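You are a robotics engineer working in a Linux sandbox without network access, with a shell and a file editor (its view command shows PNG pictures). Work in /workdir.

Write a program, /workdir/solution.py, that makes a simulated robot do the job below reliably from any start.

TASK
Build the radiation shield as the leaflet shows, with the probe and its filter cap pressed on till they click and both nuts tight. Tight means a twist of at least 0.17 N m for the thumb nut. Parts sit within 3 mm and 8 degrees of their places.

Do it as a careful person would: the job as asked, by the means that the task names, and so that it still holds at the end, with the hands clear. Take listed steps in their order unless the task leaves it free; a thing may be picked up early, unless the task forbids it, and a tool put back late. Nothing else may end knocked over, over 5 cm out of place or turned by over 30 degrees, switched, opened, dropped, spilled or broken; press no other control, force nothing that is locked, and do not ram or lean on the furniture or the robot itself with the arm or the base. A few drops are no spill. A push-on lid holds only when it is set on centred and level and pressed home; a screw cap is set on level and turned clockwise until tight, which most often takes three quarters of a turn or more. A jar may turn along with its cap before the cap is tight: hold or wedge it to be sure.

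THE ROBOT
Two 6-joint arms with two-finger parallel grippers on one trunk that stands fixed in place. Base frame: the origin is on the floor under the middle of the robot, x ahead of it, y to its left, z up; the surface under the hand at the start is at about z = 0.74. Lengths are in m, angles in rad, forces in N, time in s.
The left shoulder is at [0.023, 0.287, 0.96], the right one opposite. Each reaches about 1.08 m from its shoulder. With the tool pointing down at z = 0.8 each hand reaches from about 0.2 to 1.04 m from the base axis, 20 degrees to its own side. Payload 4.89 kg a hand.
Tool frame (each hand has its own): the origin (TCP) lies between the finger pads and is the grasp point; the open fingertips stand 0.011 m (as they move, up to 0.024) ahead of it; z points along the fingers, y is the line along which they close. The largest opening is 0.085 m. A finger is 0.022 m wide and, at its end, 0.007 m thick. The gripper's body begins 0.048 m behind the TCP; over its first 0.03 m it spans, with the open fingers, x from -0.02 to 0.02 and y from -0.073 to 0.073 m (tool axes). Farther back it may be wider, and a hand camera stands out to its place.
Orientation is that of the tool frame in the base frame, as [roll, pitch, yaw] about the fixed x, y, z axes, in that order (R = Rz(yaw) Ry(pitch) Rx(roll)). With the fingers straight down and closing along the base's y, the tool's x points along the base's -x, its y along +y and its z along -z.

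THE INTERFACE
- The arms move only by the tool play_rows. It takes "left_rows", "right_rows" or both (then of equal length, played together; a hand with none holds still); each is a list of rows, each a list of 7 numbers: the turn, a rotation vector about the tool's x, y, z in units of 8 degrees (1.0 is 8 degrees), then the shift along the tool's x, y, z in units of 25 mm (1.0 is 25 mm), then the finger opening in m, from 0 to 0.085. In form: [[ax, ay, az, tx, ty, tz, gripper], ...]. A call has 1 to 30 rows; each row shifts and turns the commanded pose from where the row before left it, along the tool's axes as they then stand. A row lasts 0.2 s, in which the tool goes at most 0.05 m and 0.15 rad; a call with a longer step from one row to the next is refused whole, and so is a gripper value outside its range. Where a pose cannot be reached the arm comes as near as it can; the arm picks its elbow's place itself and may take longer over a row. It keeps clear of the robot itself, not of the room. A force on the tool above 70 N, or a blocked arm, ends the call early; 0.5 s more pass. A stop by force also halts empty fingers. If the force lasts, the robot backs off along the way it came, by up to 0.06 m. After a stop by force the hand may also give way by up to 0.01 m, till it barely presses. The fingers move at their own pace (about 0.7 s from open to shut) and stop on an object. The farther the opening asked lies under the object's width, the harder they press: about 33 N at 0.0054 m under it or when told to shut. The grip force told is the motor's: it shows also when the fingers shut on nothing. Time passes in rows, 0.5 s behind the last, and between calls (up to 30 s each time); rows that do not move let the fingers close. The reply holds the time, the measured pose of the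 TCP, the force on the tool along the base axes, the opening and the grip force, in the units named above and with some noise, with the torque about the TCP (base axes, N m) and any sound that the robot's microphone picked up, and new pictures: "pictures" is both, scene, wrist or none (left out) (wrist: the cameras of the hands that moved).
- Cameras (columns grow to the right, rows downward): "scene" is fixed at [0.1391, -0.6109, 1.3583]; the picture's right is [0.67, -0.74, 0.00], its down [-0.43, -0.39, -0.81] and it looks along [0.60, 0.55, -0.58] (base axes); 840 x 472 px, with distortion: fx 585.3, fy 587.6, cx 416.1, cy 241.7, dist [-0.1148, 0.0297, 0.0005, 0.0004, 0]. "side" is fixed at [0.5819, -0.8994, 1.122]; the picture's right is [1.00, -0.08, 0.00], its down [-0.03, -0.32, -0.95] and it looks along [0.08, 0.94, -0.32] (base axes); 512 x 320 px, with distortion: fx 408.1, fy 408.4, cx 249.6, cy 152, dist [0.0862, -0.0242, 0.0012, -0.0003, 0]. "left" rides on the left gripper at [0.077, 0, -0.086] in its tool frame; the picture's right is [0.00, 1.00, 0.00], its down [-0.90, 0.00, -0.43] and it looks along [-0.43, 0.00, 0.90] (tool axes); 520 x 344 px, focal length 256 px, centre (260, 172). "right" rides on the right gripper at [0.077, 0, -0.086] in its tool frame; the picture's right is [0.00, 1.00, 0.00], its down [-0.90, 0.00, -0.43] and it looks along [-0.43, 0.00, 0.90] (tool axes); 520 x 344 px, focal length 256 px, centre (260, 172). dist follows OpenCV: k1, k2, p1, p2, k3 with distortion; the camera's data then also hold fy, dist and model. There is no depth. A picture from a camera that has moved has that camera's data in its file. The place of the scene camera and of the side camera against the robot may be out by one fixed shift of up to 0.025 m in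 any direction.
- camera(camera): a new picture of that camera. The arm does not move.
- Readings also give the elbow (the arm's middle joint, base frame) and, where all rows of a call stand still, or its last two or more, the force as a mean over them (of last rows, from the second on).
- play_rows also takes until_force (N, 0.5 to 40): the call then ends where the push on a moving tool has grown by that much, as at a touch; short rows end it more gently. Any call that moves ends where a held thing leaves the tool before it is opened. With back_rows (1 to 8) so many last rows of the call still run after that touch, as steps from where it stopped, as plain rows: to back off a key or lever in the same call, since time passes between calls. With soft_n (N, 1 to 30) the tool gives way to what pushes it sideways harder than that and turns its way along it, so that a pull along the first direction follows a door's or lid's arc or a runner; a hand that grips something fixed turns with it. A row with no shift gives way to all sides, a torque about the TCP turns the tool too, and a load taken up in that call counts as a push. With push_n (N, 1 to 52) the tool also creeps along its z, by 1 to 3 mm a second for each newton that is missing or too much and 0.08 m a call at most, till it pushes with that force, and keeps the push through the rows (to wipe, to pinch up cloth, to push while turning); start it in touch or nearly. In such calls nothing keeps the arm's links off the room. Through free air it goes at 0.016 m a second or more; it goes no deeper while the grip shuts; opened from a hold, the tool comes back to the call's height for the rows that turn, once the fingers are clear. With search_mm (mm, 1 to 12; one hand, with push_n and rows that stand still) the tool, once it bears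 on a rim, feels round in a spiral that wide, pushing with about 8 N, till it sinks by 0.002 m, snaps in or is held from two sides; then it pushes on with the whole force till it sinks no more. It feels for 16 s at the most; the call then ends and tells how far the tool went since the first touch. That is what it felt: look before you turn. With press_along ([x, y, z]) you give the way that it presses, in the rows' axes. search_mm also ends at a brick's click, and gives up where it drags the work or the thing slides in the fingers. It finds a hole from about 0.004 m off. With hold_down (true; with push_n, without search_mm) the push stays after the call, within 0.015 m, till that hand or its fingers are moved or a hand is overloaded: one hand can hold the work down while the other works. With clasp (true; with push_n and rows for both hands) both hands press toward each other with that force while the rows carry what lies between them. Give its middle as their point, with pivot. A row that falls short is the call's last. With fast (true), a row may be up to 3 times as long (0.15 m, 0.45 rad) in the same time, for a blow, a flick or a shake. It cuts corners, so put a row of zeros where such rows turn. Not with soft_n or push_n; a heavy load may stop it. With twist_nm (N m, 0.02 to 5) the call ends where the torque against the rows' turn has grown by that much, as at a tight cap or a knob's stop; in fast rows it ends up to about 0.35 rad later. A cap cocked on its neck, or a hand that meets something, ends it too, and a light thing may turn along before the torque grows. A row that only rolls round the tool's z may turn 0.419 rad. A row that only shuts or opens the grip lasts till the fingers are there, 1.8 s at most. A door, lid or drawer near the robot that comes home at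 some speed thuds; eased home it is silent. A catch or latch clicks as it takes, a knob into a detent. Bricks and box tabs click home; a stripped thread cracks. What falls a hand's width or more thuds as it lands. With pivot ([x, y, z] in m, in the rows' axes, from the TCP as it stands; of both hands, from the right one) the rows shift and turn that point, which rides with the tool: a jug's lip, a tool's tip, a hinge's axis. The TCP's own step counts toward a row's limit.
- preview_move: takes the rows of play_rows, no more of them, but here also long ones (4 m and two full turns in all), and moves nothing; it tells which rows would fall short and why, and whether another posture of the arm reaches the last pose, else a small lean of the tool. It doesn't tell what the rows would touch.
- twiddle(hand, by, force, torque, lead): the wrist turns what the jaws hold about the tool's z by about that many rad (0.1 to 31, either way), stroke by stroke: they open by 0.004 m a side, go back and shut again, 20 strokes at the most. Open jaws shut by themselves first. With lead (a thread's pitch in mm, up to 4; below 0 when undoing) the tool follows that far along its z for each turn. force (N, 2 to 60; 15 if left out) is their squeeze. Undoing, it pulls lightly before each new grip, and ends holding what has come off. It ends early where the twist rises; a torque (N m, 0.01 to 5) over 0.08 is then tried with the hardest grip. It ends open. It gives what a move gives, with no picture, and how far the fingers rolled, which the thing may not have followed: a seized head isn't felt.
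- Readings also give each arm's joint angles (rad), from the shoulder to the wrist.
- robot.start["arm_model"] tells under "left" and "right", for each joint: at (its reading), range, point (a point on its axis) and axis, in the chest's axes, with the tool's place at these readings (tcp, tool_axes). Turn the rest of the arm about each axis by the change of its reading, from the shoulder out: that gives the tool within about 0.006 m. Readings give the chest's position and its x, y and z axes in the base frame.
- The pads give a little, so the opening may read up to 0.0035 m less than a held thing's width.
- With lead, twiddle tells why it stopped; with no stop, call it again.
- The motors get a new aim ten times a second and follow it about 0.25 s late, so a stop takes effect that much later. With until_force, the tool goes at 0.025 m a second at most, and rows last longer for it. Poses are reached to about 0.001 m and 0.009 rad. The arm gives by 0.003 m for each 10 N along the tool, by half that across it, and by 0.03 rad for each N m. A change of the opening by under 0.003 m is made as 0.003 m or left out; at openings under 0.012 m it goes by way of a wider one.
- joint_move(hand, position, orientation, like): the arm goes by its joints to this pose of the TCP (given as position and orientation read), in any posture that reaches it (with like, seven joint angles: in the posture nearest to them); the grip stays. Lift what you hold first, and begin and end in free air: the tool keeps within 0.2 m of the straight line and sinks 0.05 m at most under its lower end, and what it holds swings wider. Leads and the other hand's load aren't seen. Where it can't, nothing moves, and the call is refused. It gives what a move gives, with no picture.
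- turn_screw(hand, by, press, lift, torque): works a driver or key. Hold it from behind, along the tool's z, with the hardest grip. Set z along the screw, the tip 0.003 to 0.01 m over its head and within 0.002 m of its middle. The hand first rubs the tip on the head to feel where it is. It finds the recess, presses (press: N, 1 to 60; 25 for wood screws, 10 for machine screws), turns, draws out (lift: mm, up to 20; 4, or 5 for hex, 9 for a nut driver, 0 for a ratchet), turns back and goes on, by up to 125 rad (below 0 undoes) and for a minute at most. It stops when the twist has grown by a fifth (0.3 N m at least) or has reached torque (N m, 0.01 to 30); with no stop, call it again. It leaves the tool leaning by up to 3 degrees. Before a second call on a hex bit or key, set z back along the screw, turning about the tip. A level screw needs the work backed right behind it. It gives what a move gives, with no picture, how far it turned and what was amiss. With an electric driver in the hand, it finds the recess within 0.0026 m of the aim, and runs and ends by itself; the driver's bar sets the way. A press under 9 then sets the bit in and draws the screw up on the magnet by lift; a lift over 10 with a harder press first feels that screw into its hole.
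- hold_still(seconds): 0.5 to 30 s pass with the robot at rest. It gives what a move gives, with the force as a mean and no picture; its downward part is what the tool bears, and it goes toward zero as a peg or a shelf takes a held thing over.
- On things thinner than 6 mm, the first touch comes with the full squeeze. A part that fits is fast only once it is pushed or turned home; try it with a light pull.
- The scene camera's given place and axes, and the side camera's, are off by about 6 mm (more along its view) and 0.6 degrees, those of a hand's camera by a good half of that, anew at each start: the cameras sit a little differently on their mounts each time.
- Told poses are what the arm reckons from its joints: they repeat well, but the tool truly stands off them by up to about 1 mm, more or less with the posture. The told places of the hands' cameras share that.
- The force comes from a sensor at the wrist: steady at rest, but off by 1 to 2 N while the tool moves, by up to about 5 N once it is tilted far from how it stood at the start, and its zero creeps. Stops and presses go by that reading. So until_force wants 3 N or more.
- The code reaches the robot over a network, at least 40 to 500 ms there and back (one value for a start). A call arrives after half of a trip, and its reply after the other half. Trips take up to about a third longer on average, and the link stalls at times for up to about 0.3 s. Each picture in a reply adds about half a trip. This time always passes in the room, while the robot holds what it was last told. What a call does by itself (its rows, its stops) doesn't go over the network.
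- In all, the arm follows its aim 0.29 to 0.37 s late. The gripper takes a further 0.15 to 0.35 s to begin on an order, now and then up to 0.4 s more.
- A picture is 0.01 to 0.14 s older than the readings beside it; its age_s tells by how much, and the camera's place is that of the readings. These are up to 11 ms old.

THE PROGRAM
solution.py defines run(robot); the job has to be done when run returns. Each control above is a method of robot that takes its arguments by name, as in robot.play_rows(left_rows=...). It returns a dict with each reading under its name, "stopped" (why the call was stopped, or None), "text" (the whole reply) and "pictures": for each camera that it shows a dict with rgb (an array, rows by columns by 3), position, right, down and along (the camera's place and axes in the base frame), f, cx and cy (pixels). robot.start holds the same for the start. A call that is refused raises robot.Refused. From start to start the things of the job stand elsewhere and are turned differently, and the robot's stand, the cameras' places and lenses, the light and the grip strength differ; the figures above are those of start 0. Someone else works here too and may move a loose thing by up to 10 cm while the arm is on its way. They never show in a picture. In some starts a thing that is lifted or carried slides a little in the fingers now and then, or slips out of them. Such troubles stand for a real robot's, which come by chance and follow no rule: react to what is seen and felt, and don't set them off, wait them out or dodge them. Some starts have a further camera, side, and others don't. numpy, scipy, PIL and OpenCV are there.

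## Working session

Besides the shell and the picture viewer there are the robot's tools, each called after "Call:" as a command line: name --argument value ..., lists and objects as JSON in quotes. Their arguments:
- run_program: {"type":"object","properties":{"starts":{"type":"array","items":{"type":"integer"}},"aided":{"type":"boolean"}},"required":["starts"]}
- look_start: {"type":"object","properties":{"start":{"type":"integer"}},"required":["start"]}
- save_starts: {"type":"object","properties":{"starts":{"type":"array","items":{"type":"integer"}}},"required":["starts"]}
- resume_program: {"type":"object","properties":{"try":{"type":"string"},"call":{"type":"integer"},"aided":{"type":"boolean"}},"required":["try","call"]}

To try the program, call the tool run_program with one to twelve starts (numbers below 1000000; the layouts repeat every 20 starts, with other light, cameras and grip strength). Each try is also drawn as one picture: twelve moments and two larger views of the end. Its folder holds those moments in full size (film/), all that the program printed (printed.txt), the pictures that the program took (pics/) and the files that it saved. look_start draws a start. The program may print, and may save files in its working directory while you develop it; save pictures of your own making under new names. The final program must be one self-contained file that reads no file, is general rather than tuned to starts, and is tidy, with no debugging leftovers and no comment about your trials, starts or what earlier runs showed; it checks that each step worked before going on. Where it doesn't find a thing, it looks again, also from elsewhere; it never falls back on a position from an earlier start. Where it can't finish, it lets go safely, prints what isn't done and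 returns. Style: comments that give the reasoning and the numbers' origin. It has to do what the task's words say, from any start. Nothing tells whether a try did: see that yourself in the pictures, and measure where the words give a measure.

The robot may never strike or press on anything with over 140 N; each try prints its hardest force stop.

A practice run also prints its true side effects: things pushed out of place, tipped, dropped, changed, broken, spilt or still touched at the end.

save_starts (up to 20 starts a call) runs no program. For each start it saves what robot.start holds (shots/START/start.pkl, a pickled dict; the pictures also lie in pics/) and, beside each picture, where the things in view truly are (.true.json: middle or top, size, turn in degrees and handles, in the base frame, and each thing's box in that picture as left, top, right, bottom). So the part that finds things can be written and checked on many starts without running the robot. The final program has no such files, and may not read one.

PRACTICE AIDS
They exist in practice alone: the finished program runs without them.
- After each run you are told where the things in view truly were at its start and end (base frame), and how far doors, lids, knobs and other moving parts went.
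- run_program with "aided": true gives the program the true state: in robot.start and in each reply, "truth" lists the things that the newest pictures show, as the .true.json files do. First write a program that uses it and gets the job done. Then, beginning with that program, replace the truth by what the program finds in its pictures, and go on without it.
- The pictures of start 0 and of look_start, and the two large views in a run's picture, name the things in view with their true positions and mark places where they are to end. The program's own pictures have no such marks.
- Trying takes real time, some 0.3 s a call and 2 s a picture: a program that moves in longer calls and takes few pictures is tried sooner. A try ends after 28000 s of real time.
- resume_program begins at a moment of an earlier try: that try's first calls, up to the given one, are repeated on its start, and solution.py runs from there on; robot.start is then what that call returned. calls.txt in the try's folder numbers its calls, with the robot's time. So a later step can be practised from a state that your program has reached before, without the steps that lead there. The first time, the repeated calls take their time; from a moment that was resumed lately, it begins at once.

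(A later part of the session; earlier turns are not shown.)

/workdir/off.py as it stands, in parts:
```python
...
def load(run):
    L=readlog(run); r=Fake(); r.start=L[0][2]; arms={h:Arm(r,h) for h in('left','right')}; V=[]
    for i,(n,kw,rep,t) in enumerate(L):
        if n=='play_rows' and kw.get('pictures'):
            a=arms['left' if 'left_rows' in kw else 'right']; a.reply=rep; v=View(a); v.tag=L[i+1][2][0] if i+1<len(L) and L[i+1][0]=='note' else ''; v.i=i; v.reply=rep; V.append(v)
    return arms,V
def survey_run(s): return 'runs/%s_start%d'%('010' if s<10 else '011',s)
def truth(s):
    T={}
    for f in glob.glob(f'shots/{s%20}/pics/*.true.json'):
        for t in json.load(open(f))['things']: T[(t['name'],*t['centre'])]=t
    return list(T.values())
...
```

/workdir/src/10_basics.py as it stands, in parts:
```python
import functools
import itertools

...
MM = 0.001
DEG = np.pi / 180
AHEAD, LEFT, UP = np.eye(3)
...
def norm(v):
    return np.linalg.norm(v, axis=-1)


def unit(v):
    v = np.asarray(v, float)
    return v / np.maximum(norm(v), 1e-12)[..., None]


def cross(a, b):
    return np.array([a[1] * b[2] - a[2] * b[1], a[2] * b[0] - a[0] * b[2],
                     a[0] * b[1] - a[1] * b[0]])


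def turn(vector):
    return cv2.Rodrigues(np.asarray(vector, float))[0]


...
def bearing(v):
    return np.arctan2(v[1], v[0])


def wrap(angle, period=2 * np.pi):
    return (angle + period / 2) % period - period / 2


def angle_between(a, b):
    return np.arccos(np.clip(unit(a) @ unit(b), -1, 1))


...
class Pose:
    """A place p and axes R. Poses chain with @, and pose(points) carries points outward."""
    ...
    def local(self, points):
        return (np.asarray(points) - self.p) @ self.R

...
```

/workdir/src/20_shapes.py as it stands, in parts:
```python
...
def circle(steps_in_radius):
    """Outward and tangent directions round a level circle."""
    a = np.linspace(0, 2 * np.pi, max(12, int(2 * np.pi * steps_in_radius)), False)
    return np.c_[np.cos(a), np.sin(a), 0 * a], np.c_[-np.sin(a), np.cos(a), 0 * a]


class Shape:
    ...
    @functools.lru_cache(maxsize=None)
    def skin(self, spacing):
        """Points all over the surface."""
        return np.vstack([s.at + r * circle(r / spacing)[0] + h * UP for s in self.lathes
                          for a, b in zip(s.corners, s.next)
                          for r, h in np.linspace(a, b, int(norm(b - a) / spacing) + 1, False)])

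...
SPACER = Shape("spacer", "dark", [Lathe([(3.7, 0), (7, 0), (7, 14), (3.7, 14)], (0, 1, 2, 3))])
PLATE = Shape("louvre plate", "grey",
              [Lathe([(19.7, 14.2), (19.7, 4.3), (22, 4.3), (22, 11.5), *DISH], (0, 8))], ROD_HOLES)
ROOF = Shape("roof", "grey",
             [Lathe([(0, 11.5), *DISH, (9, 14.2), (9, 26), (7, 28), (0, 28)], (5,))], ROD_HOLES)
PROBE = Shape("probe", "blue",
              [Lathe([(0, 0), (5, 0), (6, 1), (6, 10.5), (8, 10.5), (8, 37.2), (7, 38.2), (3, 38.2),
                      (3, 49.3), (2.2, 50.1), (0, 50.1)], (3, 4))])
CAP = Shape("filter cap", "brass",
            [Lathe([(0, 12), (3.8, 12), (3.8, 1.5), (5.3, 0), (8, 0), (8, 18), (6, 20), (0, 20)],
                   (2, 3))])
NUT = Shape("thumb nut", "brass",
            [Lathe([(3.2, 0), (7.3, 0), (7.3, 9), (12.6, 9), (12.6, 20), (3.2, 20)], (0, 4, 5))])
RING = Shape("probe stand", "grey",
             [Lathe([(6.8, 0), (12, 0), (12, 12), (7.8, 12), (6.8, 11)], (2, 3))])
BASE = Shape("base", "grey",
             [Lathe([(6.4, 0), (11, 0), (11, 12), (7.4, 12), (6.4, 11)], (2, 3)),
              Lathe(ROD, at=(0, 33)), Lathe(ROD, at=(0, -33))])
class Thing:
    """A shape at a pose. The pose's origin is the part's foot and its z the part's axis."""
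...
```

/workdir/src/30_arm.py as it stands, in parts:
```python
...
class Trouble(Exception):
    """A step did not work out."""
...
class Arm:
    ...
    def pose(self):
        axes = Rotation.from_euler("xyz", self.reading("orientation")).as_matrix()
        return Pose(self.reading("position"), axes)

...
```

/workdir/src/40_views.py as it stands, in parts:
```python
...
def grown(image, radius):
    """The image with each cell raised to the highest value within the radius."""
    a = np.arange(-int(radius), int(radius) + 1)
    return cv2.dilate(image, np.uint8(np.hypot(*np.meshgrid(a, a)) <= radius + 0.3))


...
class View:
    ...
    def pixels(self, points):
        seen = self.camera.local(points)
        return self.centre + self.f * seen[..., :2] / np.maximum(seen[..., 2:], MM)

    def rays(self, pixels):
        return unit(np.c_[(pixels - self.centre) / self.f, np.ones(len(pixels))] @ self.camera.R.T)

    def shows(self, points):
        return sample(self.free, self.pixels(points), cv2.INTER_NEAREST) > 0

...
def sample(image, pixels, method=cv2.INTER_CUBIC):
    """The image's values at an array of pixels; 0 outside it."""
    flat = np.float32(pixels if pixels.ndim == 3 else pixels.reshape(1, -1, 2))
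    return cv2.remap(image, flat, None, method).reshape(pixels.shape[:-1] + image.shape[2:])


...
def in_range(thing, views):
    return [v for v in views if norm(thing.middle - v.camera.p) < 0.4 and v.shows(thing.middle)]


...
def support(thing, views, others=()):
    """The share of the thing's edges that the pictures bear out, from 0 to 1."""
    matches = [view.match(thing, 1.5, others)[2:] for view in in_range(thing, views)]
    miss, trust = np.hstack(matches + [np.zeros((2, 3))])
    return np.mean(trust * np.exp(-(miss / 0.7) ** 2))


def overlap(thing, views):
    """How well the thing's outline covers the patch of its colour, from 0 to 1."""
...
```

View /workdir/v/a.png

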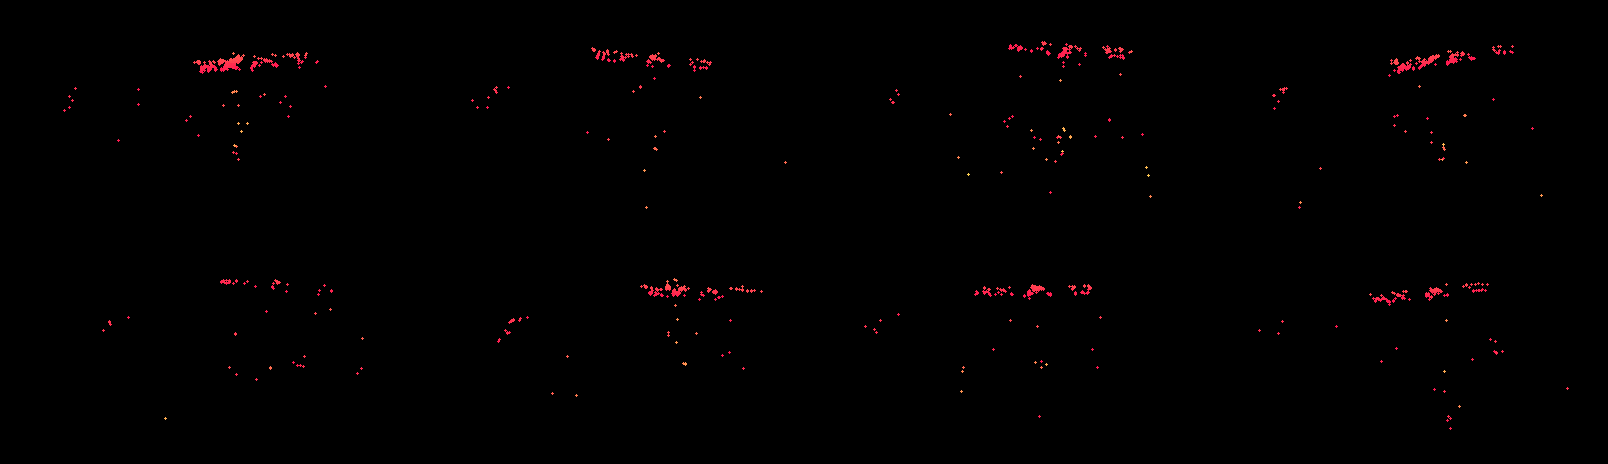

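```bash
cd /workdir; cat > src/50_bench.py <<'E'
# ---------------------------------------------------------------------------------------------
# Finding the things on the bench
# ---------------------------------------------------------------------------------------------

# The table's height is given; the mat and the base plate on it are 10 mm thick each.
TABLE, MAT, BASE_TOP = 0.74, 0.75, 0.76
BASE_HALF = 72 * MM                       # the base plate with the rails round it

# The angles between its axis and the vertical at which each small thing can come to rest.
RESTING_LEANS = {SPACER: (0, 90), PROBE: (0, 90), CAP: (0, 90, 180), NUT: (0, 60, 90, 180),
                 RING: (0,)}


def peaks(image, least, apart):
    """The cells of an image's local maxima, the highest first."""
    found = []
    cells = np.argwhere((image > least) & (image == grown(image, 2)))
    for cell in sorted(cells, key=lambda c: -image[tuple(c)]):
        if all(norm(cell - other) > apart for other in found):
            found.append(cell)
    return found


def blurred(image, sigma):
    return cv2.GaussianBlur(np.float32(image), (0, 0), sigma)


def nearest_views(point, views, count):
    views = [view for view in views if view.shows(point)]
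    return sorted(views, key=lambda view: norm(view.camera.p - point))[:count]


def likeness(thing, views, others=()):
    """How much the pictures show this thing here, by edges and colour. A true one has over 0.35."""
    if thing.shape.colour == "grey":
        return support(thing, views, others)
    return support(thing, views, others) * np.sqrt(overlap(thing, views))


def turn_to_holes(disc, views):
    """Spins a plate or the roof till its rod holes lie on the two darkest spots at their radius."""
    spins = [Pose(R=turn(a * UP)) for a in np.arange(-90, 90, 3) * DEG]
    holes = np.array([(disc.pose @ spin)(disc.shape.rims[:, :3]) for spin in spins])
    darkness = np.zeros(len(spins))
    for view in in_range(disc, views):
        light = sample(view.tones, view.pixels(holes))[..., 0]
        darkness += ((np.median(light) - light) * view.shows(holes)).sum(1)
    disc.pose = disc.pose @ spins[darkness.argmax()]


def triangulated_features(views):
    """Points in space from the features that pairs of pictures share."""
    sift, seen, points = cv2.SIFT_create(contrastThreshold=0.025), [], [np.zeros((0, 3))]
    for view in views:
        keys, looks = sift.detectAndCompute(cv2.cvtColor(view.rgb, cv2.COLOR_RGB2GRAY), view.free)
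        if len(keys) > 2:
            seen.append((view.camera.p, view.rays(cv2.KeyPoint_convert(keys)), looks))
    for (a, a_rays, a_looks), (b, b_rays, b_looks) in itertools.combinations(seen, 2):
        pairs = [(m.queryIdx, m.trainIdx) for m, n in cv2.BFMatcher().knnMatch(a_looks, b_looks, 2)
                 if m.distance < 0.7 * n.distance]
        i, j = np.array(pairs, int).reshape(-1, 2).T
        across = np.cross(a_rays[i], b_rays[j])
        depth = (np.cross(b - a, b_rays[j]) * across).sum(1) / (norm(across) ** 2 + 1e-12)
        meet = (abs(unit(across) @ (b - a)) < 1.5 * MM) & (norm(across) > 0.15) & (depth > 0.1)
        points.append((a + depth[:, None] * a_rays[i])[meet])
    return np.vstack(points)


class Bench:
    """What is known of the bench. Maps of it are seen from above, in cells of 1 mm."""

    CELLS = (1000, 1400)

    def __init__(self, centre):
        self.mat, self.mat_half = Pose([*centre[:2], MAT]), np.zeros(2)
        self.corner = self.mat.p - np.array([*self.CELLS, 0]) * MM / 2
        self.grid = np.float32(self.place(np.dstack(np.indices(self.CELLS))))
        self.fixed = np.full(self.CELLS, TABLE, np.float32)    # heights of all that stays put
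        self.base = None
        self.loose, self.built = [], []

    @property
    def things(self):
        return [self.base] + self.built + self.loose

    def place(self, cells):
        return self.corner + np.asarray(cells) @ np.eye(2, 3) * MM

    def cells(self, points):
        cells = np.rint((points - self.corner)[..., :2] / MM).astype(int)
        return tuple(np.moveaxis(np.clip(cells, 0, np.array(self.CELLS) - 1), -1, 0))

    def within(self, pose, half):
        return (abs(pose.local(self.grid)[..., :2]) < half).all(2)

    def mosaic(self, views, height):
        """The mean of the pictures' colour masks and lightness, cast on a level plane.

        Only what truly is at that height falls on the same cells from every side.
        """
        names = [*views[0].colours, "light"]
        total = np.zeros((*self.CELLS, len(names) + 1), np.float32)
        for view in views:
            rows, columns = self.cells(view.camera.p + np.array([[-0.28], [0.28]]))
            window = np.s_[rows[0]:rows[1], columns[0]:columns[1]]
            points = self.grid[window] + (height - MAT) * UP
            layers = np.dstack([*view.colours.values(), view.tones[..., 0], view.free])
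            steep = np.clip(1 - (norm((points - view.camera.p)[..., :2]) / 0.28) ** 4, 0, 1)
            total[window] += steep[..., None] * sample(
                layers * view.free[..., None], view.pixels(points), cv2.INTER_LINEAR)
        return dict(zip(names, np.moveaxis(total / (total[..., -1:] + 1e-3), 2, 0)))

    def spot_discs(self, views):
        """Rough places of the plates and the roof: rings of edges that all face one centre."""
        down, across = np.gradient(blurred(self.mosaic(views, MAT + 5 * MM)["light"], 2.5))
        slope = down + 1j * across
        facing = slope ** 2 / (abs(slope) ** 2 + 0.004 ** 2)
        offset = np.add.outer(np.arange(-62, 63), 1j * np.arange(-62, 63))
        ring = np.exp(2j * np.angle(offset) - ((abs(offset) - PLATE.radius / MM) / 3) ** 2)
        response = sum(cv2.filter2D(part(facing), -1, part(ring) / abs(ring).sum())
                       for part in (np.real, np.imag))
        return [Thing(PLATE, Pose(self.place(cell))) for cell in peaks(response, 0.55, 60)]

    def find_mat_and_base(self, views):
        maps = self.mosaic(views, MAT)
        _, patches, stats, _ = cv2.connectedComponentsWithStats(np.uint8(maps["green"] > 0.8))
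        green = patches == 1 + stats[1:, cv2.CC_STAT_AREA].argmax()
        box = self.place(cv2.boxPoints(cv2.minAreaRect(np.argwhere(blurred(green, 4) > 0.5))))
        self.mat = Pose(box.mean(0), turn(wrap(bearing(box[1] - box[0]), np.pi / 2) * UP))
        self.mat_half = self.mat.local(box).max(0)[:2] + MM
        # The base hides the widest patch of the mat, and its socket is the dark spot in that.
        hidden = np.uint8(self.within(self.mat, self.mat_half) & ~green)
        depth = cv2.distanceTransform(hidden, cv2.DIST_L2, 5)
        middle = np.where(depth > depth.max() - 12, blurred(maps["light"], 7), np.inf)
        socket = self.place(np.unravel_index(middle.argmin(), self.CELLS)) + (BASE_TOP - MAT) * UP
        guesses = [Thing(BASE, Pose(socket, self.mat.R @ turn(a * UP))) for a in (0, np.pi / 2)]
        fit(guesses, views, (4, 3, 2, 1.5))
        self.base = max(guesses, key=lambda guess: support(guess, views))

    def chart_fixtures(self, views):
        """Maps the heights of the mat, the base plate, the leaflet and any bulky clutter."""
        self.fixed[self.within(self.mat, self.mat_half)] = MAT
        self.fixed[self.within(self.base.pose, BASE_HALF)] = BASE_TOP + MM
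        # A wide warm patch beside or behind the mat is no part of the kit, but a rag or the like.
        clutter = blurred(self.mosaic(views, MAT + 0.02)["brass"], 20) > 0.45
        self.fixed[clutter & (self.mat.local(self.grid)[..., 0] > -0.1)] = TABLE + 0.08
        # The leaflet leans behind the mat: it is the plane through most of the raised features.
        points = triangulated_features(views)
        points = points[(points[:, 2] > MAT + 0.02) & (self.mat.local(points)[:, 0] > 0.14)]
        if len(points) < 30:
            raise Trouble("the leaflet was not found")
        trios = np.random.default_rng(0).choice(points, (400, 3))
        on_plane = [abs((points - a) @ unit(cross(b - a, c - a))) < 3 * MM for a, b, c in trios
                    if norm(cross(b - a, c - a)) > 1e-3]
        points = points[max(on_plane, key=np.sum)]
        *slope, offset = np.linalg.lstsq(np.c_[points[:, 1:], np.ones(len(points))], points[:, 0],
                                         rcond=None)[0]
        height = (self.grid[..., 0] - slope[0] * self.grid[..., 1] - offset) / slope[1]
        along = unit([slope[0], 1, 0])
        ends = np.percentile(points @ along, (0.5, 99.5)) + (-0.05, 0.05)
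        leaflet = (self.grid @ along > ends[0]) & (self.grid @ along < ends[1])
        self.fixed[leaflet] = np.clip(height, self.fixed, TABLE + 0.32)[leaflet]

    def resting_guesses(self, shape, point):
        """Every way the shape may rest there, on each level that is within 4 mm."""
        levels = np.unique(self.fixed[self.cells(point + 4 * MM * circle(1)[0])])[:2]
        for level, lean in itertools.product(levels, RESTING_LEANS[shape]):
            spins = range(0, 180 if shape is SPACER else 360, 30) if lean % 180 else [0]
            for spin in spins:
                guess = Thing(shape, Pose(R=turn(spin * DEG * UP) @ turn(lean * DEG * LEFT)))
                lowest = guess.pose(shape.skin(3 * MM))[:, 2].min()
                guess.pose.p[:] = *(point - guess.middle)[:2], level - lowest
                yield guess

    def identify(self, point, shapes, views):
        """The shape and pose that best explain what the pictures show at the point, if any do."""
        views, others = nearest_views(point, views, 4), self.things
        guesses = [guess for shape in shapes for guess in self.resting_guesses(shape, point)]
        for keep, reaches in ((5, (4, 3)), (1, (2, 1.5, 1.5))):
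            fit(guesses, views, reaches, others=others)
            guesses = sorted(guesses, key=lambda guess: -likeness(guess, views, others))[:keep]
        # It may also lean on the mat's edge or on a neighbour, but that has to show clearly.
        resting, leaning = guesses[0], Thing(guesses[0].shape, guesses[0].pose)
        fit([leaning], views, (3, 2, 2, 1.5), LEANING, others)
        scores = likeness(resting, views, others), likeness(leaning, views, others) - 0.06
        return (resting, leaning)[np.argmax(scores)] if max(scores) > 0.3 else None

    def identify_disc(self, rough, views):
        guesses = [Thing(shape, rough.pose) for shape in (PLATE, ROOF)]
        fit(guesses, views, (8, 6, 4, 3, 2), LEANING)
        for guess in guesses:
            turn_to_holes(guess, views)
        fit(guesses, views, (2, 1.5), LEANING)
        best = max(guesses, key=lambda guess: support(guess, views))
        return best if support(best, views) > 0.3 else None

    def heights(self, things):
        """The map of the fixtures with these things on it."""
        heights = self.fixed.copy()
        for thing in things:
            points = thing.pose(thing.shape.skin(0.7 * MM))
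            np.maximum.at(heights, self.cells(points), np.float32(points[:, 2]))
        return heights

    def find_loose(self, views):
        """Lists the loose things anew, the plainest to see first."""
        self.loose = []
        for rough in self.spot_discs(views):
            if norm(rough.pose.p - self.base.pose.p) > 0.03:
                self.loose += filter(None, [self.identify_disc(rough, views)])
        # 2 mm over the mat cuts through every small thing, on the mat or on the table beside it.
        maps = self.mosaic(views, MAT + 2 * MM)
        for colour, shapes in (("blue", [PROBE]), ("brass", [CAP, NUT]), ("dark", [SPACER, RING]),
                               ("grey", [RING])):
            spots = blurred(maps[colour], 3.5) - blurred(maps[colour], 16)
            spots *= self.within(self.mat, self.mat_half + (0 if colour == "grey" else 0.2))
            for cell in peaks(spots * (self.fixed < BASE_TOP + 5 * MM), 0.3, 9):
                point = self.place(cell)
                if not any(self.covers(thing, point) for thing in self.things):
                    self.loose += filter(None, [self.identify(point, shapes, views)])

    @staticmethod
    def covers(thing, point):
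        return norm((thing.pose(thing.shape.skin(3 * MM)) - point)[:, :2]).min() < (
            4.5 * MM if thing.shape not in (RING, BASE) else 7 * MM)
E
sed -i 's/^import itertools/import functools\nimport itertools/' src/10_basics.py; sed -i 's/^    def skin(self, spacing):/    @functools.lru_cache(maxsize=None)\n    def skin(self, spacing):/' src/20_shapes.py
cat > det.py <<'E'
exec(open('off.py').read())
NM={'rod spacer':SPACER,'louvre plate':PLATE,'shield roof':ROOF,'air probe':PROBE}
def detect(s,run=None):
    arms,V=load(run or survey_run(s)); S=[v for v in V if v.tag=='survey']
    B=Bench(np.mean([v.camera(0.3*UP) for v in S],0)-[.025,0,0]); V=[v for v in V if v.tag!='over']
    for a in arms.values():
        W=[v for v in V if v.arm is a]; D=B.spot_discs(W); fit(D,W,(8,6,4,3,2,1.5),LEANING,arms=[a])
    B.find_mat_and_base(V); B.chart_fixtures(V); B.find_loose(V)
    return arms,V,B
if __name__=='__main__':
  for s in map(int,sys.argv[1:]):
    t0=time.time(); arms,V,B=detect(s)
    n=[sum(t.shape is k for t in B.loose) for k in (SPACER,PLATE,ROOF,PROBE,CAP,NUT,RING)]
    err=[min([norm(t.middle-x['centre']) for t in B.loose if t.shape is NM[x['name']]]+[1])/MM for x in truth(s) if x['name'] in NM]
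    lk=[(round(float(likeness(t,nearest_views(t.middle,V,4),B.things)),2),t.shape.name[:6]) for t in B.loose]
    print(s,'%.0fs'%(time.time()-t0),n,'OK' if n==[10,4,1,1,1,2,1] else 'BAD','err %.1f'%max(err),'base',B.base.pose.p/MM,'%.1f'%(bearing(B.base.pose.R[:,0])/DEG),'mat',(B.mat.p-B.base.pose.p)[:2]/MM,B.mat_half/MM,sorted(lk)[:2],[(t.shape.name[:3],int(angle_between(t.pose.z,UP)/DEG+.5)) for t in B.loose if angle_between(t.pose.z,UP)>2*DEG],flush=True)
E
python3 det.py 0 1 2 3 4 5 6 7 8 9 > /tmp/o1 2>&1 & python3 det.py 10 11 12 13 14 15 16 17 18 19 > /tmp/o2 2>&1; wait; cat /tmp/o1 /tmp/o2
```

```text
0 46s [13, 3, 2, 0, 2, 1, 0] BAD err 1000.0 base [805.58  -8.66 758.94] 0.4 mat [-36.26  -0.59] [159.77 359.51] [(0.33, 'spacer'), (0.41, 'roof')] [('lou', 8), ('fil', 90), ('fil', 83), ('spa', 96), ('spa', 97), ('spa', 90)]
1 38s [18, 4, 1, 1, 2, 3, 1] BAD err 2.6 base [555.02 -59.78 759.14] 0.0 mat [-35.7   -0.16] [160. 360.] [(0.31, 'spacer'), (0.34, 'thumb ')] [('pro', 88), ('fil', 90), ('fil', 84), ('thu', 90), ('spa', 90), ('spa', 90), ('spa', 96), ('spa', 90), ('spa', 97), ('spa', 90), ('spa', 90), ('spa', 95)]
2 37s [18, 4, 1, 1, 2, 2, 0] BAD err 2.3 base [604.65 -58.98 759.53] 0.3 mat [-34.88  -1.26] [160.3  360.89] [(0.34, 'spacer'), (0.36, 'spacer')] [('pro', 90), ('fil', 90), ('thu', 61), ('fil', 82), ('spa', 90), ('spa', 98), ('spa', 98), ('spa', 90), ('spa', 90), ('spa', 98), ('spa', 90), ('spa', 90)]
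3 40s [19, 4, 1, 1, 3, 2, 1] BAD err 1.5 base [555.01 -10.73 758.75] 0.1 mat [-36.4    0.74] [159.5 359.5] [(0.31, 'thumb '), (0.34, 'filter')] [('lou', 9), ('pro', 90), ('fil', 90), ('thu', 60), ('thu', 7), ('fil', 83), ('fil', 90), ('spa', 105), ('spa', 90), ('spa', 90), ('spa', 97), ('pro', 4), ('spa', 97), ('spa', 90), ('spa', 97), ('spa', 90), ('spa', 97)]
4 35s [17, 4, 1, 1, 3, 2, 0] BAD err 1.7 base [ 605.67 -110.53  759.55] 0.0 mat [-35.75   1.18] [160. 360.] [(0.27, 'spacer'), (0.36, 'filter')] [('pro', 90), ('fil', 90), ('fil', 83), ('fil', 90), ('spa', 103), ('spa', 90), ('spa', 90), ('spa', 90), ('spa', 96), ('spa', 97), ('spa', 90), ('spa', 97)]
5 39s [19, 4, 1, 1, 5, 3, 1] BAD err 1.2 base [ 504.63 -110.75  758.82] 0.1 mat [-35.26   0.16] [159.5 360. ] [(0.27, 'filter'), (0.31, 'filter')] [('pro', 90), ('fil', 90), ('fil', 90), ('fil', 90), ('fil', 90), ('thu', 63), ('fil', 90), ('spa', 90), ('spa', 106), ('spa', 90), ('spa', 98), ('spa', 90), ('spa', 90), ('spa', 90), ('spa', 90), ('spa', 93)]
6 36s [19, 4, 1, 1, 2, 2, 0] BAD err 1.7 base [605.69  -9.58 759.17] 0.3 mat [-35.96  -0.61] [160.14 359.51] [(0.3, 'spacer'), (0.33, 'spacer')] [('lou', 9), ('pro', 90), ('fil', 90), ('fil', 84), ('spa', 2), ('spa', 105), ('spa', 96), ('spa', 90), ('spa', 97), ('spa', 90), ('spa', 90), ('spa', 90), ('spa', 90), ('spa', 90)]
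7 27s [15, 4, 1, 1, 4, 3, 0] BAD err 1.8 base [504.35  -9.53 759.24] 0.8 mat [-35.08  -0.45] [159.5 359.5] [(0.31, 'filter'), (0.32, 'filter')] [('pro', 91), ('fil', 90), ('thu', 61), ('fil', 84), ('fil', 90), ('fil', 90), ('thu', 65), ('spa', 104), ('spa', 90), ('spa', 97), ('spa', 83), ('spa', 90)]
8 33s [19, 4, 1, 0, 4, 2, 1] BAD err 1000.0 base [554.12 -10.08 759.33] 0.9 mat [-34.01   0.12] [160.17 360.14] [(0.31, 'filter'), (0.32, 'spacer')] [('lou', 7), ('fil', 85), ('fil', 83), ('fil', 90), ('fil', 90), ('spa', 90), ('spa', 90), ('spa', 83), ('spa', 90), ('spa', 90), ('spa', 90), ('spa', 90), ('spa', 90), ('spa', 90)]
9 31s [17, 4, 1, 1, 4, 3, 1] BAD err 1.5 base [454.77 -11.31 758.92] 0.2 mat [-36.02   1.63] [159.71 359.75] [(0.31, 'thumb '), (0.33, 'filter')] [('pro', 90), ('fil', 90), ('thu', 60), ('fil', 90), ('fil', 83), ('fil', 90), ('thu', 90), ('spa', 102), ('spa', 96), ('spa', 90), ('spa', 97), ('spa', 90), ('spa', 108), ('spa', 107)]
10 38s [12, 4, 1, 1, 4, 2, 1] BAD err 1.4 base [805.39  -9.98 758.83] 0.3 mat [-35.96  -0.05] [160. 360.] [(0.31, 'filter'), (0.33, 'filter')] [('pro', 90), ('fil', 90), ('fil', 90), ('fil', 83), ('fil', 90), ('spa', 4), ('spa', 104), ('spa', 97), ('pro', 4)]
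11 53s [14, 4, 1, 1, 3, 3, 1] BAD err 101.4 base [705.77  -8.93 758.89] -0.3 mat [-35.95  -0.06] [160.5 360. ] [(0.31, 'thumb '), (0.38, 'filter')] [('pro', 88), ('fil', 84), ('thu', 60), ('fil', 83), ('fil', 84), ('spa', 90), ('spa', 90), ('spa', 96), ('spa', 90), ('spa', 97), ('spa', 90)]
12 41s [16, 2, 3, 0, 2, 2, 1] BAD err 1000.0 base [704.91 -10.26 758.98] 0.5 mat [-36.15   0.14] [159.5 360. ] [(0.31, 'spacer'), (0.34, 'spacer')] [('lou', 9), ('fil', 90), ('fil', 84), ('spa', 90), ('spa', 104), ('spa', 90), ('spa', 95), ('spa', 96), ('spa', 90), ('spa', 90), ('pro', 5)]
13 42s [13, 4, 1, 1, 4, 2, 0] BAD err 48.3 base [806.13 -10.25 759.03] 0.3 mat [-36.44   0.99] [160. 360.] [(0.31, 'filter'), (0.33, 'filter')] [('lou', 9), ('pro', 89), ('fil', 90), ('fil', 85), ('fil', 90), ('fil', 90), ('spa', 90), ('spa', 95), ('spa', 90), ('spa', 96), ('spa', 96)]
14 42s [14, 4, 1, 1, 3, 4, 1] BAD err 0.9 base [705.18  -9.64 759.15] 0.1 mat [-35.88  -0.42] [160. 360.] [(0.31, 'filter'), (0.31, 'spacer')] [('pro', 90), ('fil', 90), ('fil', 90), ('fil', 90), ('thu', 90), ('thu', 90), ('spa', 90), ('pro', 2), ('spa', 83), ('spa', 90), ('spa', 90), ('spa', 90)]
15 33s [13, 4, 1, 1, 4, 2, 1] BAD err 1.5 base [455.08 -10.23 759.14] 0.6 mat [-35.49   0.07] [160.45 360.57] [(0.24, 'filter'), (0.34, 'spacer')] [('pro', 87), ('fil', 90), ('fil', 90), ('fil', 90), ('fil', 90), ('spa', 90), ('spa', 96), ('pro', 3), ('spa', 98), ('spa', 108)]
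16 27s [15, 4, 1, 1, 5, 5, 1] BAD err 2.4 base [503.46  -9.92 759.23] 0.6 mat [-33.46  -0.06] [160. 360.] [(0.3, 'filter'), (0.31, 'thumb ')] [('pro', 87), ('fil', 90), ('fil', 90), ('thu', 60), ('fil', 90), ('fil', 83), ('thu', 62), ('thu', 90), ('fil', 90), ('spa', 2), ('spa', 104), ('spa', 90), ('spa', 97), ('spa', 89), ('spa', 97), ('pro', 3)]
17 33s [18, 4, 1, 1, 2, 2, 1] BAD err 1.6 base [705.56  -8.5  758.9 ] -0.1 mat [-36.12  -1.55] [160.5 360.5] [(0.36, 'spacer'), (0.38, 'probe')] [('lou', 8), ('pro', 89), ('fil', 90), ('fil', 83), ('spa', 90), ('spa', 103), ('spa', 90), ('spa', 97), ('spa', 97), ('spa', 91), ('spa', 90), ('spa', 90), ('spa', 90)]
18 32s [18, 4, 1, 1, 4, 2, 1] BAD err 1.3 base [554.95 -60.19 758.93] 0.2 mat [-35.48  -0.16] [160.1  360.34] [(0.33, 'spacer'), (0.34, 'filter')] [('lou', 9), ('pro', 90), ('fil', 90), ('thu', 180), ('fil', 83), ('fil', 90), ('fil', 90), ('spa', 90), ('spa', 90), ('spa', 90), ('spa', 90), ('spa', 97), ('spa', 90), ('spa', 97), ('spa', 90), ('spa', 90), ('spa', 90)]
19 28s [21, 2, 3, 1, 5, 2, 1] BAD err 210.6 base [705.55  -9.9  759.26] -0.3 mat [-35.75  -0.12] [160. 360.] [(0.32, 'filter'), (0.32, 'spacer')] [('pro', 90), ('fil', 90), ('fil', 90), ('fil', 82), ('fil', 90), ('fil', 90), ('spa', 104), ('spa', 90), ('spa', 90), ('spa', 97), ('spa', 97), ('spa', 98), ('spa', 90), ('spa', 90), ('spa', 98), ('spa', 82), ('spa', 98), ('spa', 90)]
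```

```bash
cd /workdir && ls . src dev runs | head -120 && wc -l src/*.py && cat src/10_basics.py src/20_shapes.py
```

```text
.:
ba.py
det.py
dev
geo.py
geo2.py
geo9.pkl
geo9lin.pkl
lib0.py
lib1.py
mont.py
mounts.pkl
off.py
pics
runs
shots
show.py
solution.py
src
start0
tri.py
v

dev:
log.py
survey1.py

runs:
002_start0
003_start0
004_start9
005_start9
006_start9
007_start9
009_start0
009_start1
009_start2
009_start3
010_start0
010_start1
010_start2
010_start3
010_start4
010_start5
010_start6
010_start7
010_start8
010_start9
011_start10
011_start11
011_start12
011_start13
011_start14
011_start15
011_start16
011_start17
011_start18
011_start19

src:
10_basics.py
20_shapes.py
30_arm.py
40_views.py
50_bench.py
   89 src/10_basics.py
  136 src/20_shapes.py
  134 src/30_arm.py
  175 src/40_views.py
  225 src/50_bench.py
  759 total
import functools
import itertools

import cv2
import numpy as np
from scipy.spatial.transform import Rotation

MM = 0.001
DEG = np.pi / 180
AHEAD, LEFT, UP = np.eye(3)


# ---------------------------------------------------------------------------------------------
# Geometry
# ---------------------------------------------------------------------------------------------

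def norm(v):
    return np.linalg.norm(v, axis=-1)


def unit(v):
    v = np.asarray(v, float)
    return v / np.maximum(norm(v), 1e-12)[..., None]


def cross(a, b):
    return np.array([a[1] * b[2] - a[2] * b[1], a[2] * b[0] - a[0] * b[2],
                     a[0] * b[1] - a[1] * b[0]])


def turn(vector):
    return cv2.Rodrigues(np.asarray(vector, float))[0]


def turn_vector(matrix):
    return Rotation.from_matrix(matrix).as_rotvec()


def heading(angle):
    return np.array([np.cos(angle), np.sin(angle), 0.0])


def bearing(v):
    return np.arctan2(v[1], v[0])


def wrap(angle, period=2 * np.pi):
    return (angle + period / 2) % period - period / 2


def angle_between(a, b):
    return np.arccos(np.clip(unit(a) @ unit(b), -1, 1))


def swing(a, b):
    """The shortest turn that takes direction a to direction b."""
    axis = cross(a, b)
    if norm(axis) < 1e-9:
        axis = cross(a, AHEAD if abs(a[0]) < 0.9 else LEFT)
    return turn(unit(axis) * angle_between(a, b))


class Pose:
    """A place p and axes R. Poses chain with @, and pose(points) carries points outward."""

    def __init__(self, p=(0, 0, 0), R=np.eye(3)):
        self.p, self.R = np.array(p, float), np.array(R, float)

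    def __call__(self, points):
        return np.asarray(points) @ self.R.T + self.p

    def __matmul__(self, other):
        return Pose(self(other.p), self.R @ other.R)

    @property
    def z(self):
        return self.R[:, 2]

    def inverse(self):
        return Pose(-self.p @ self.R, self.R.T)

    def local(self, points):
        return (np.asarray(points) - self.p) @ self.R

    def shifted(self, by):
        return Pose(self.p + by, self.R)

    def turned(self, matrix, about):
        return Pose(about + matrix @ (self.p - about), matrix @ self.R)
# ---------------------------------------------------------------------------------------------
# The kit's shapes
# ---------------------------------------------------------------------------------------------

class Lathe:
    """A turned solid. Its outline is (radius, height) in mm, from the foot outward and upward.

    Its contour always shows in a picture; creases names the corners that also show by shading.
    """

    def __init__(self, outline, creases=(), at=(0, 0)):
        self.corners = np.array(outline, float) * MM
        self.next = np.roll(self.corners, -1, axis=0)
        self.normals = unit((self.next - self.corners) @ [[0, -1], [1, 0]])
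        self.creases = creases
        self.at = np.array([*at, 0.0]) * MM

    def edges(self, eye, spacing):
        """Points, tangents and outward normals of the edges that face the eye."""
        eye = eye - self.at
        out, toward = np.hypot(eye[0], eye[1]), bearing(eye)
        for i, (r, h) in enumerate(self.corners):
            before, after = self.normals[i - 1], self.normals[i]
            if r > 0:
                radial, tangent = circle(r / spacing)
                sight = np.c_[radial @ eye - r, np.full(len(radial), eye[2] - h)]
                one, other = sight @ before > 0, sight @ after > 0
                convex = before[0] * after[1] > before[1] * after[0]
                shows = ((one != other) & convex) | (one & other & (i in self.creases))
                mean = unit(before + after)
                yield ((self.at + r * radial + h * UP)[shows], tangent[shows],
                       (mean[0] * radial + mean[1] * UP)[shows])
            grazing = after[0] * r - after[1] * (eye[2] - h)
            length = norm(self.next[i] - (r, h))
            if after[0] > 0 and abs(grazing) < after[0] * out and length > spacing:
                count = int(length / spacing)
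                share = (np.arange(count)[:, None] + 0.5) / count
                for side in (-1, 1):
                    radial = heading(toward + side * np.arccos(grazing / (after[0] * out)))
                    a, b = (self.at + c[0] * radial + c[1] * UP for c in ((r, h), self.next[i]))
                    yield (a + share * (b - a), np.tile(unit(b - a), (count, 1)),
                           np.tile(after[0] * radial + after[1] * UP, (count, 1)))

    def hides(self, points, eye):
        """Whether the way from each point to the eye crosses one of the solid's faces."""
        start, way = points - self.at, eye - points
        hidden = np.zeros(len(points), bool)
        with np.errstate(all="ignore"):
            for (r0, h0), (r1, h1) in zip(self.corners, self.next):
                if h0 == h1:
                    t = (h0 - start[:, 2]) / way[:, 2]
                    r = norm(start[:, :2] + t[:, None] * way[:, :2])
                    hidden |= (t > 0) & (t < 1) & ((r - r0) * (r - r1) < 0)
                elif r0 + r1 > 0:
                    slope = (r1 - r0) / (h1 - h0)
                    r, dr = r0 + slope * (start[:, 2] - h0), slope * way[:, 2]
                    a = (way[:, :2] ** 2).sum(1) - dr ** 2
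                    b = (start[:, :2] * way[:, :2]).sum(1) - r * dr
                    root = np.sqrt(b ** 2 - a * ((start[:, :2] ** 2).sum(1) - r ** 2))
                    for t in ((-b - root) / a, (-b + root) / a):
                        h = start[:, 2] + t * way[:, 2]
                        hidden |= (t > 0) & (t < 1) & ((h - h0) * (h - h1) < 0)
        return hidden


def circle(steps_in_radius):
    """Outward and tangent directions round a level circle."""
    a = np.linspace(0, 2 * np.pi, max(12, int(2 * np.pi * steps_in_radius)), False)
    return np.c_[np.cos(a), np.sin(a), 0 * a], np.c_[-np.sin(a), np.cos(a), 0 * a]


class Shape:
    """A part made of turned solids, with the rims (x, y, height, radius) of holes drilled in it."""

    def __init__(self, name, colour, lathes, rims=()):
        self.name, self.colour, self.lathes, self.rims = name, colour, lathes, np.array(rims) * MM
        self.radius = max(norm(s.at) + s.corners[:, 0].max() for s in lathes)
        self.height = max(s.corners[:, 1].max() for s in lathes)
        self.bulk = np.hypot(self.radius, self.height / 2)

    @functools.lru_cache(maxsize=None)
    def skin(self, spacing):
        """Points all over the surface."""
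        return np.vstack([s.at + r * circle(r / spacing)[0] + h * UP for s in self.lathes
                          for a, b in zip(s.corners, s.next)
                          for r, h in np.linspace(a, b, int(norm(b - a) / spacing) + 1, False)])

    def edges(self, eye, spacing):
        """Points and tangents of the edges that can be seen from the eye."""
        found = [edge for s in self.lathes for edge in s.edges(eye, spacing)]
        for *centre, r in self.rims:
            radial, tangent = circle(r / spacing)
            found.append((centre + r * radial, tangent, 0 * radial + UP))
        points, tangents, normals = map(np.vstack, zip(*found))
        shows = ~self.hides(points + 0.2 * MM * normals, eye)
        return points[shows], tangents[shows]

    def hides(self, points, eye):
        return np.any([s.hides(points, eye) for s in self.lathes], axis=0)


# The kit's dimensions, measured in close pictures. Each part stands as it does in the shield.
ROD_OFFSET, ROD_LENGTH = 33 * MM, 100 * MM
DISH = [(43, 11.5), (53.4, 7), (53.4, 0), (55.4, 0), (55.4, 9.3), (44, 14.2)]
ROD_HOLES = [(0, 33, 14.2, 3.5), (0, -33, 14.2, 3.5)]
ROD = [(0, 0), (2.9, 0), (2.9, 98.5), (1.7, 100), (0, 100)]

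SPACER = Shape("spacer", "dark", [Lathe([(3.7, 0), (7, 0), (7, 14), (3.7, 14)], (0, 1, 2, 3))])
PLATE = Shape("louvre plate", "grey",
              [Lathe([(19.7, 14.2), (19.7, 4.3), (22, 4.3), (22, 11.5), *DISH], (0, 8))], ROD_HOLES)
ROOF = Shape("roof", "grey",
             [Lathe([(0, 11.5), *DISH, (9, 14.2), (9, 26), (7, 28), (0, 28)], (5,))], ROD_HOLES)
PROBE = Shape("probe", "blue",
              [Lathe([(0, 0), (5, 0), (6, 1), (6, 10.5), (8, 10.5), (8, 37.2), (7, 38.2), (3, 38.2),
                      (3, 49.3), (2.2, 50.1), (0, 50.1)], (3, 4))])
CAP = Shape("filter cap", "brass",
            [Lathe([(0, 12), (3.8, 12), (3.8, 1.5), (5.3, 0), (8, 0), (8, 18), (6, 20), (0, 20)],
                   (2, 3))])
NUT = Shape("thumb nut", "brass",
            [Lathe([(3.2, 0), (7.3, 0), (7.3, 9), (12.6, 9), (12.6, 20), (3.2, 20)], (0, 4, 5))])
RING = Shape("probe stand", "grey",
             [Lathe([(6.8, 0), (12, 0), (12, 12), (7.8, 12), (6.8, 11)], (2, 3))])
BASE = Shape("base", "grey",
             [Lathe([(6.4, 0), (11, 0), (11, 12), (7.4, 12), (6.4, 11)], (2, 3)),
              Lathe(ROD, at=(0, 33)), Lathe(ROD, at=(0, -33))])


class Thing:
    """A shape at a pose. The pose's origin is the part's foot and its z the part's axis."""

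    def __init__(self, shape, pose):
        self.shape, self.pose = shape, pose

    @property
    def middle(self):
        return self.pose(self.shape.height / 2 * UP)
```

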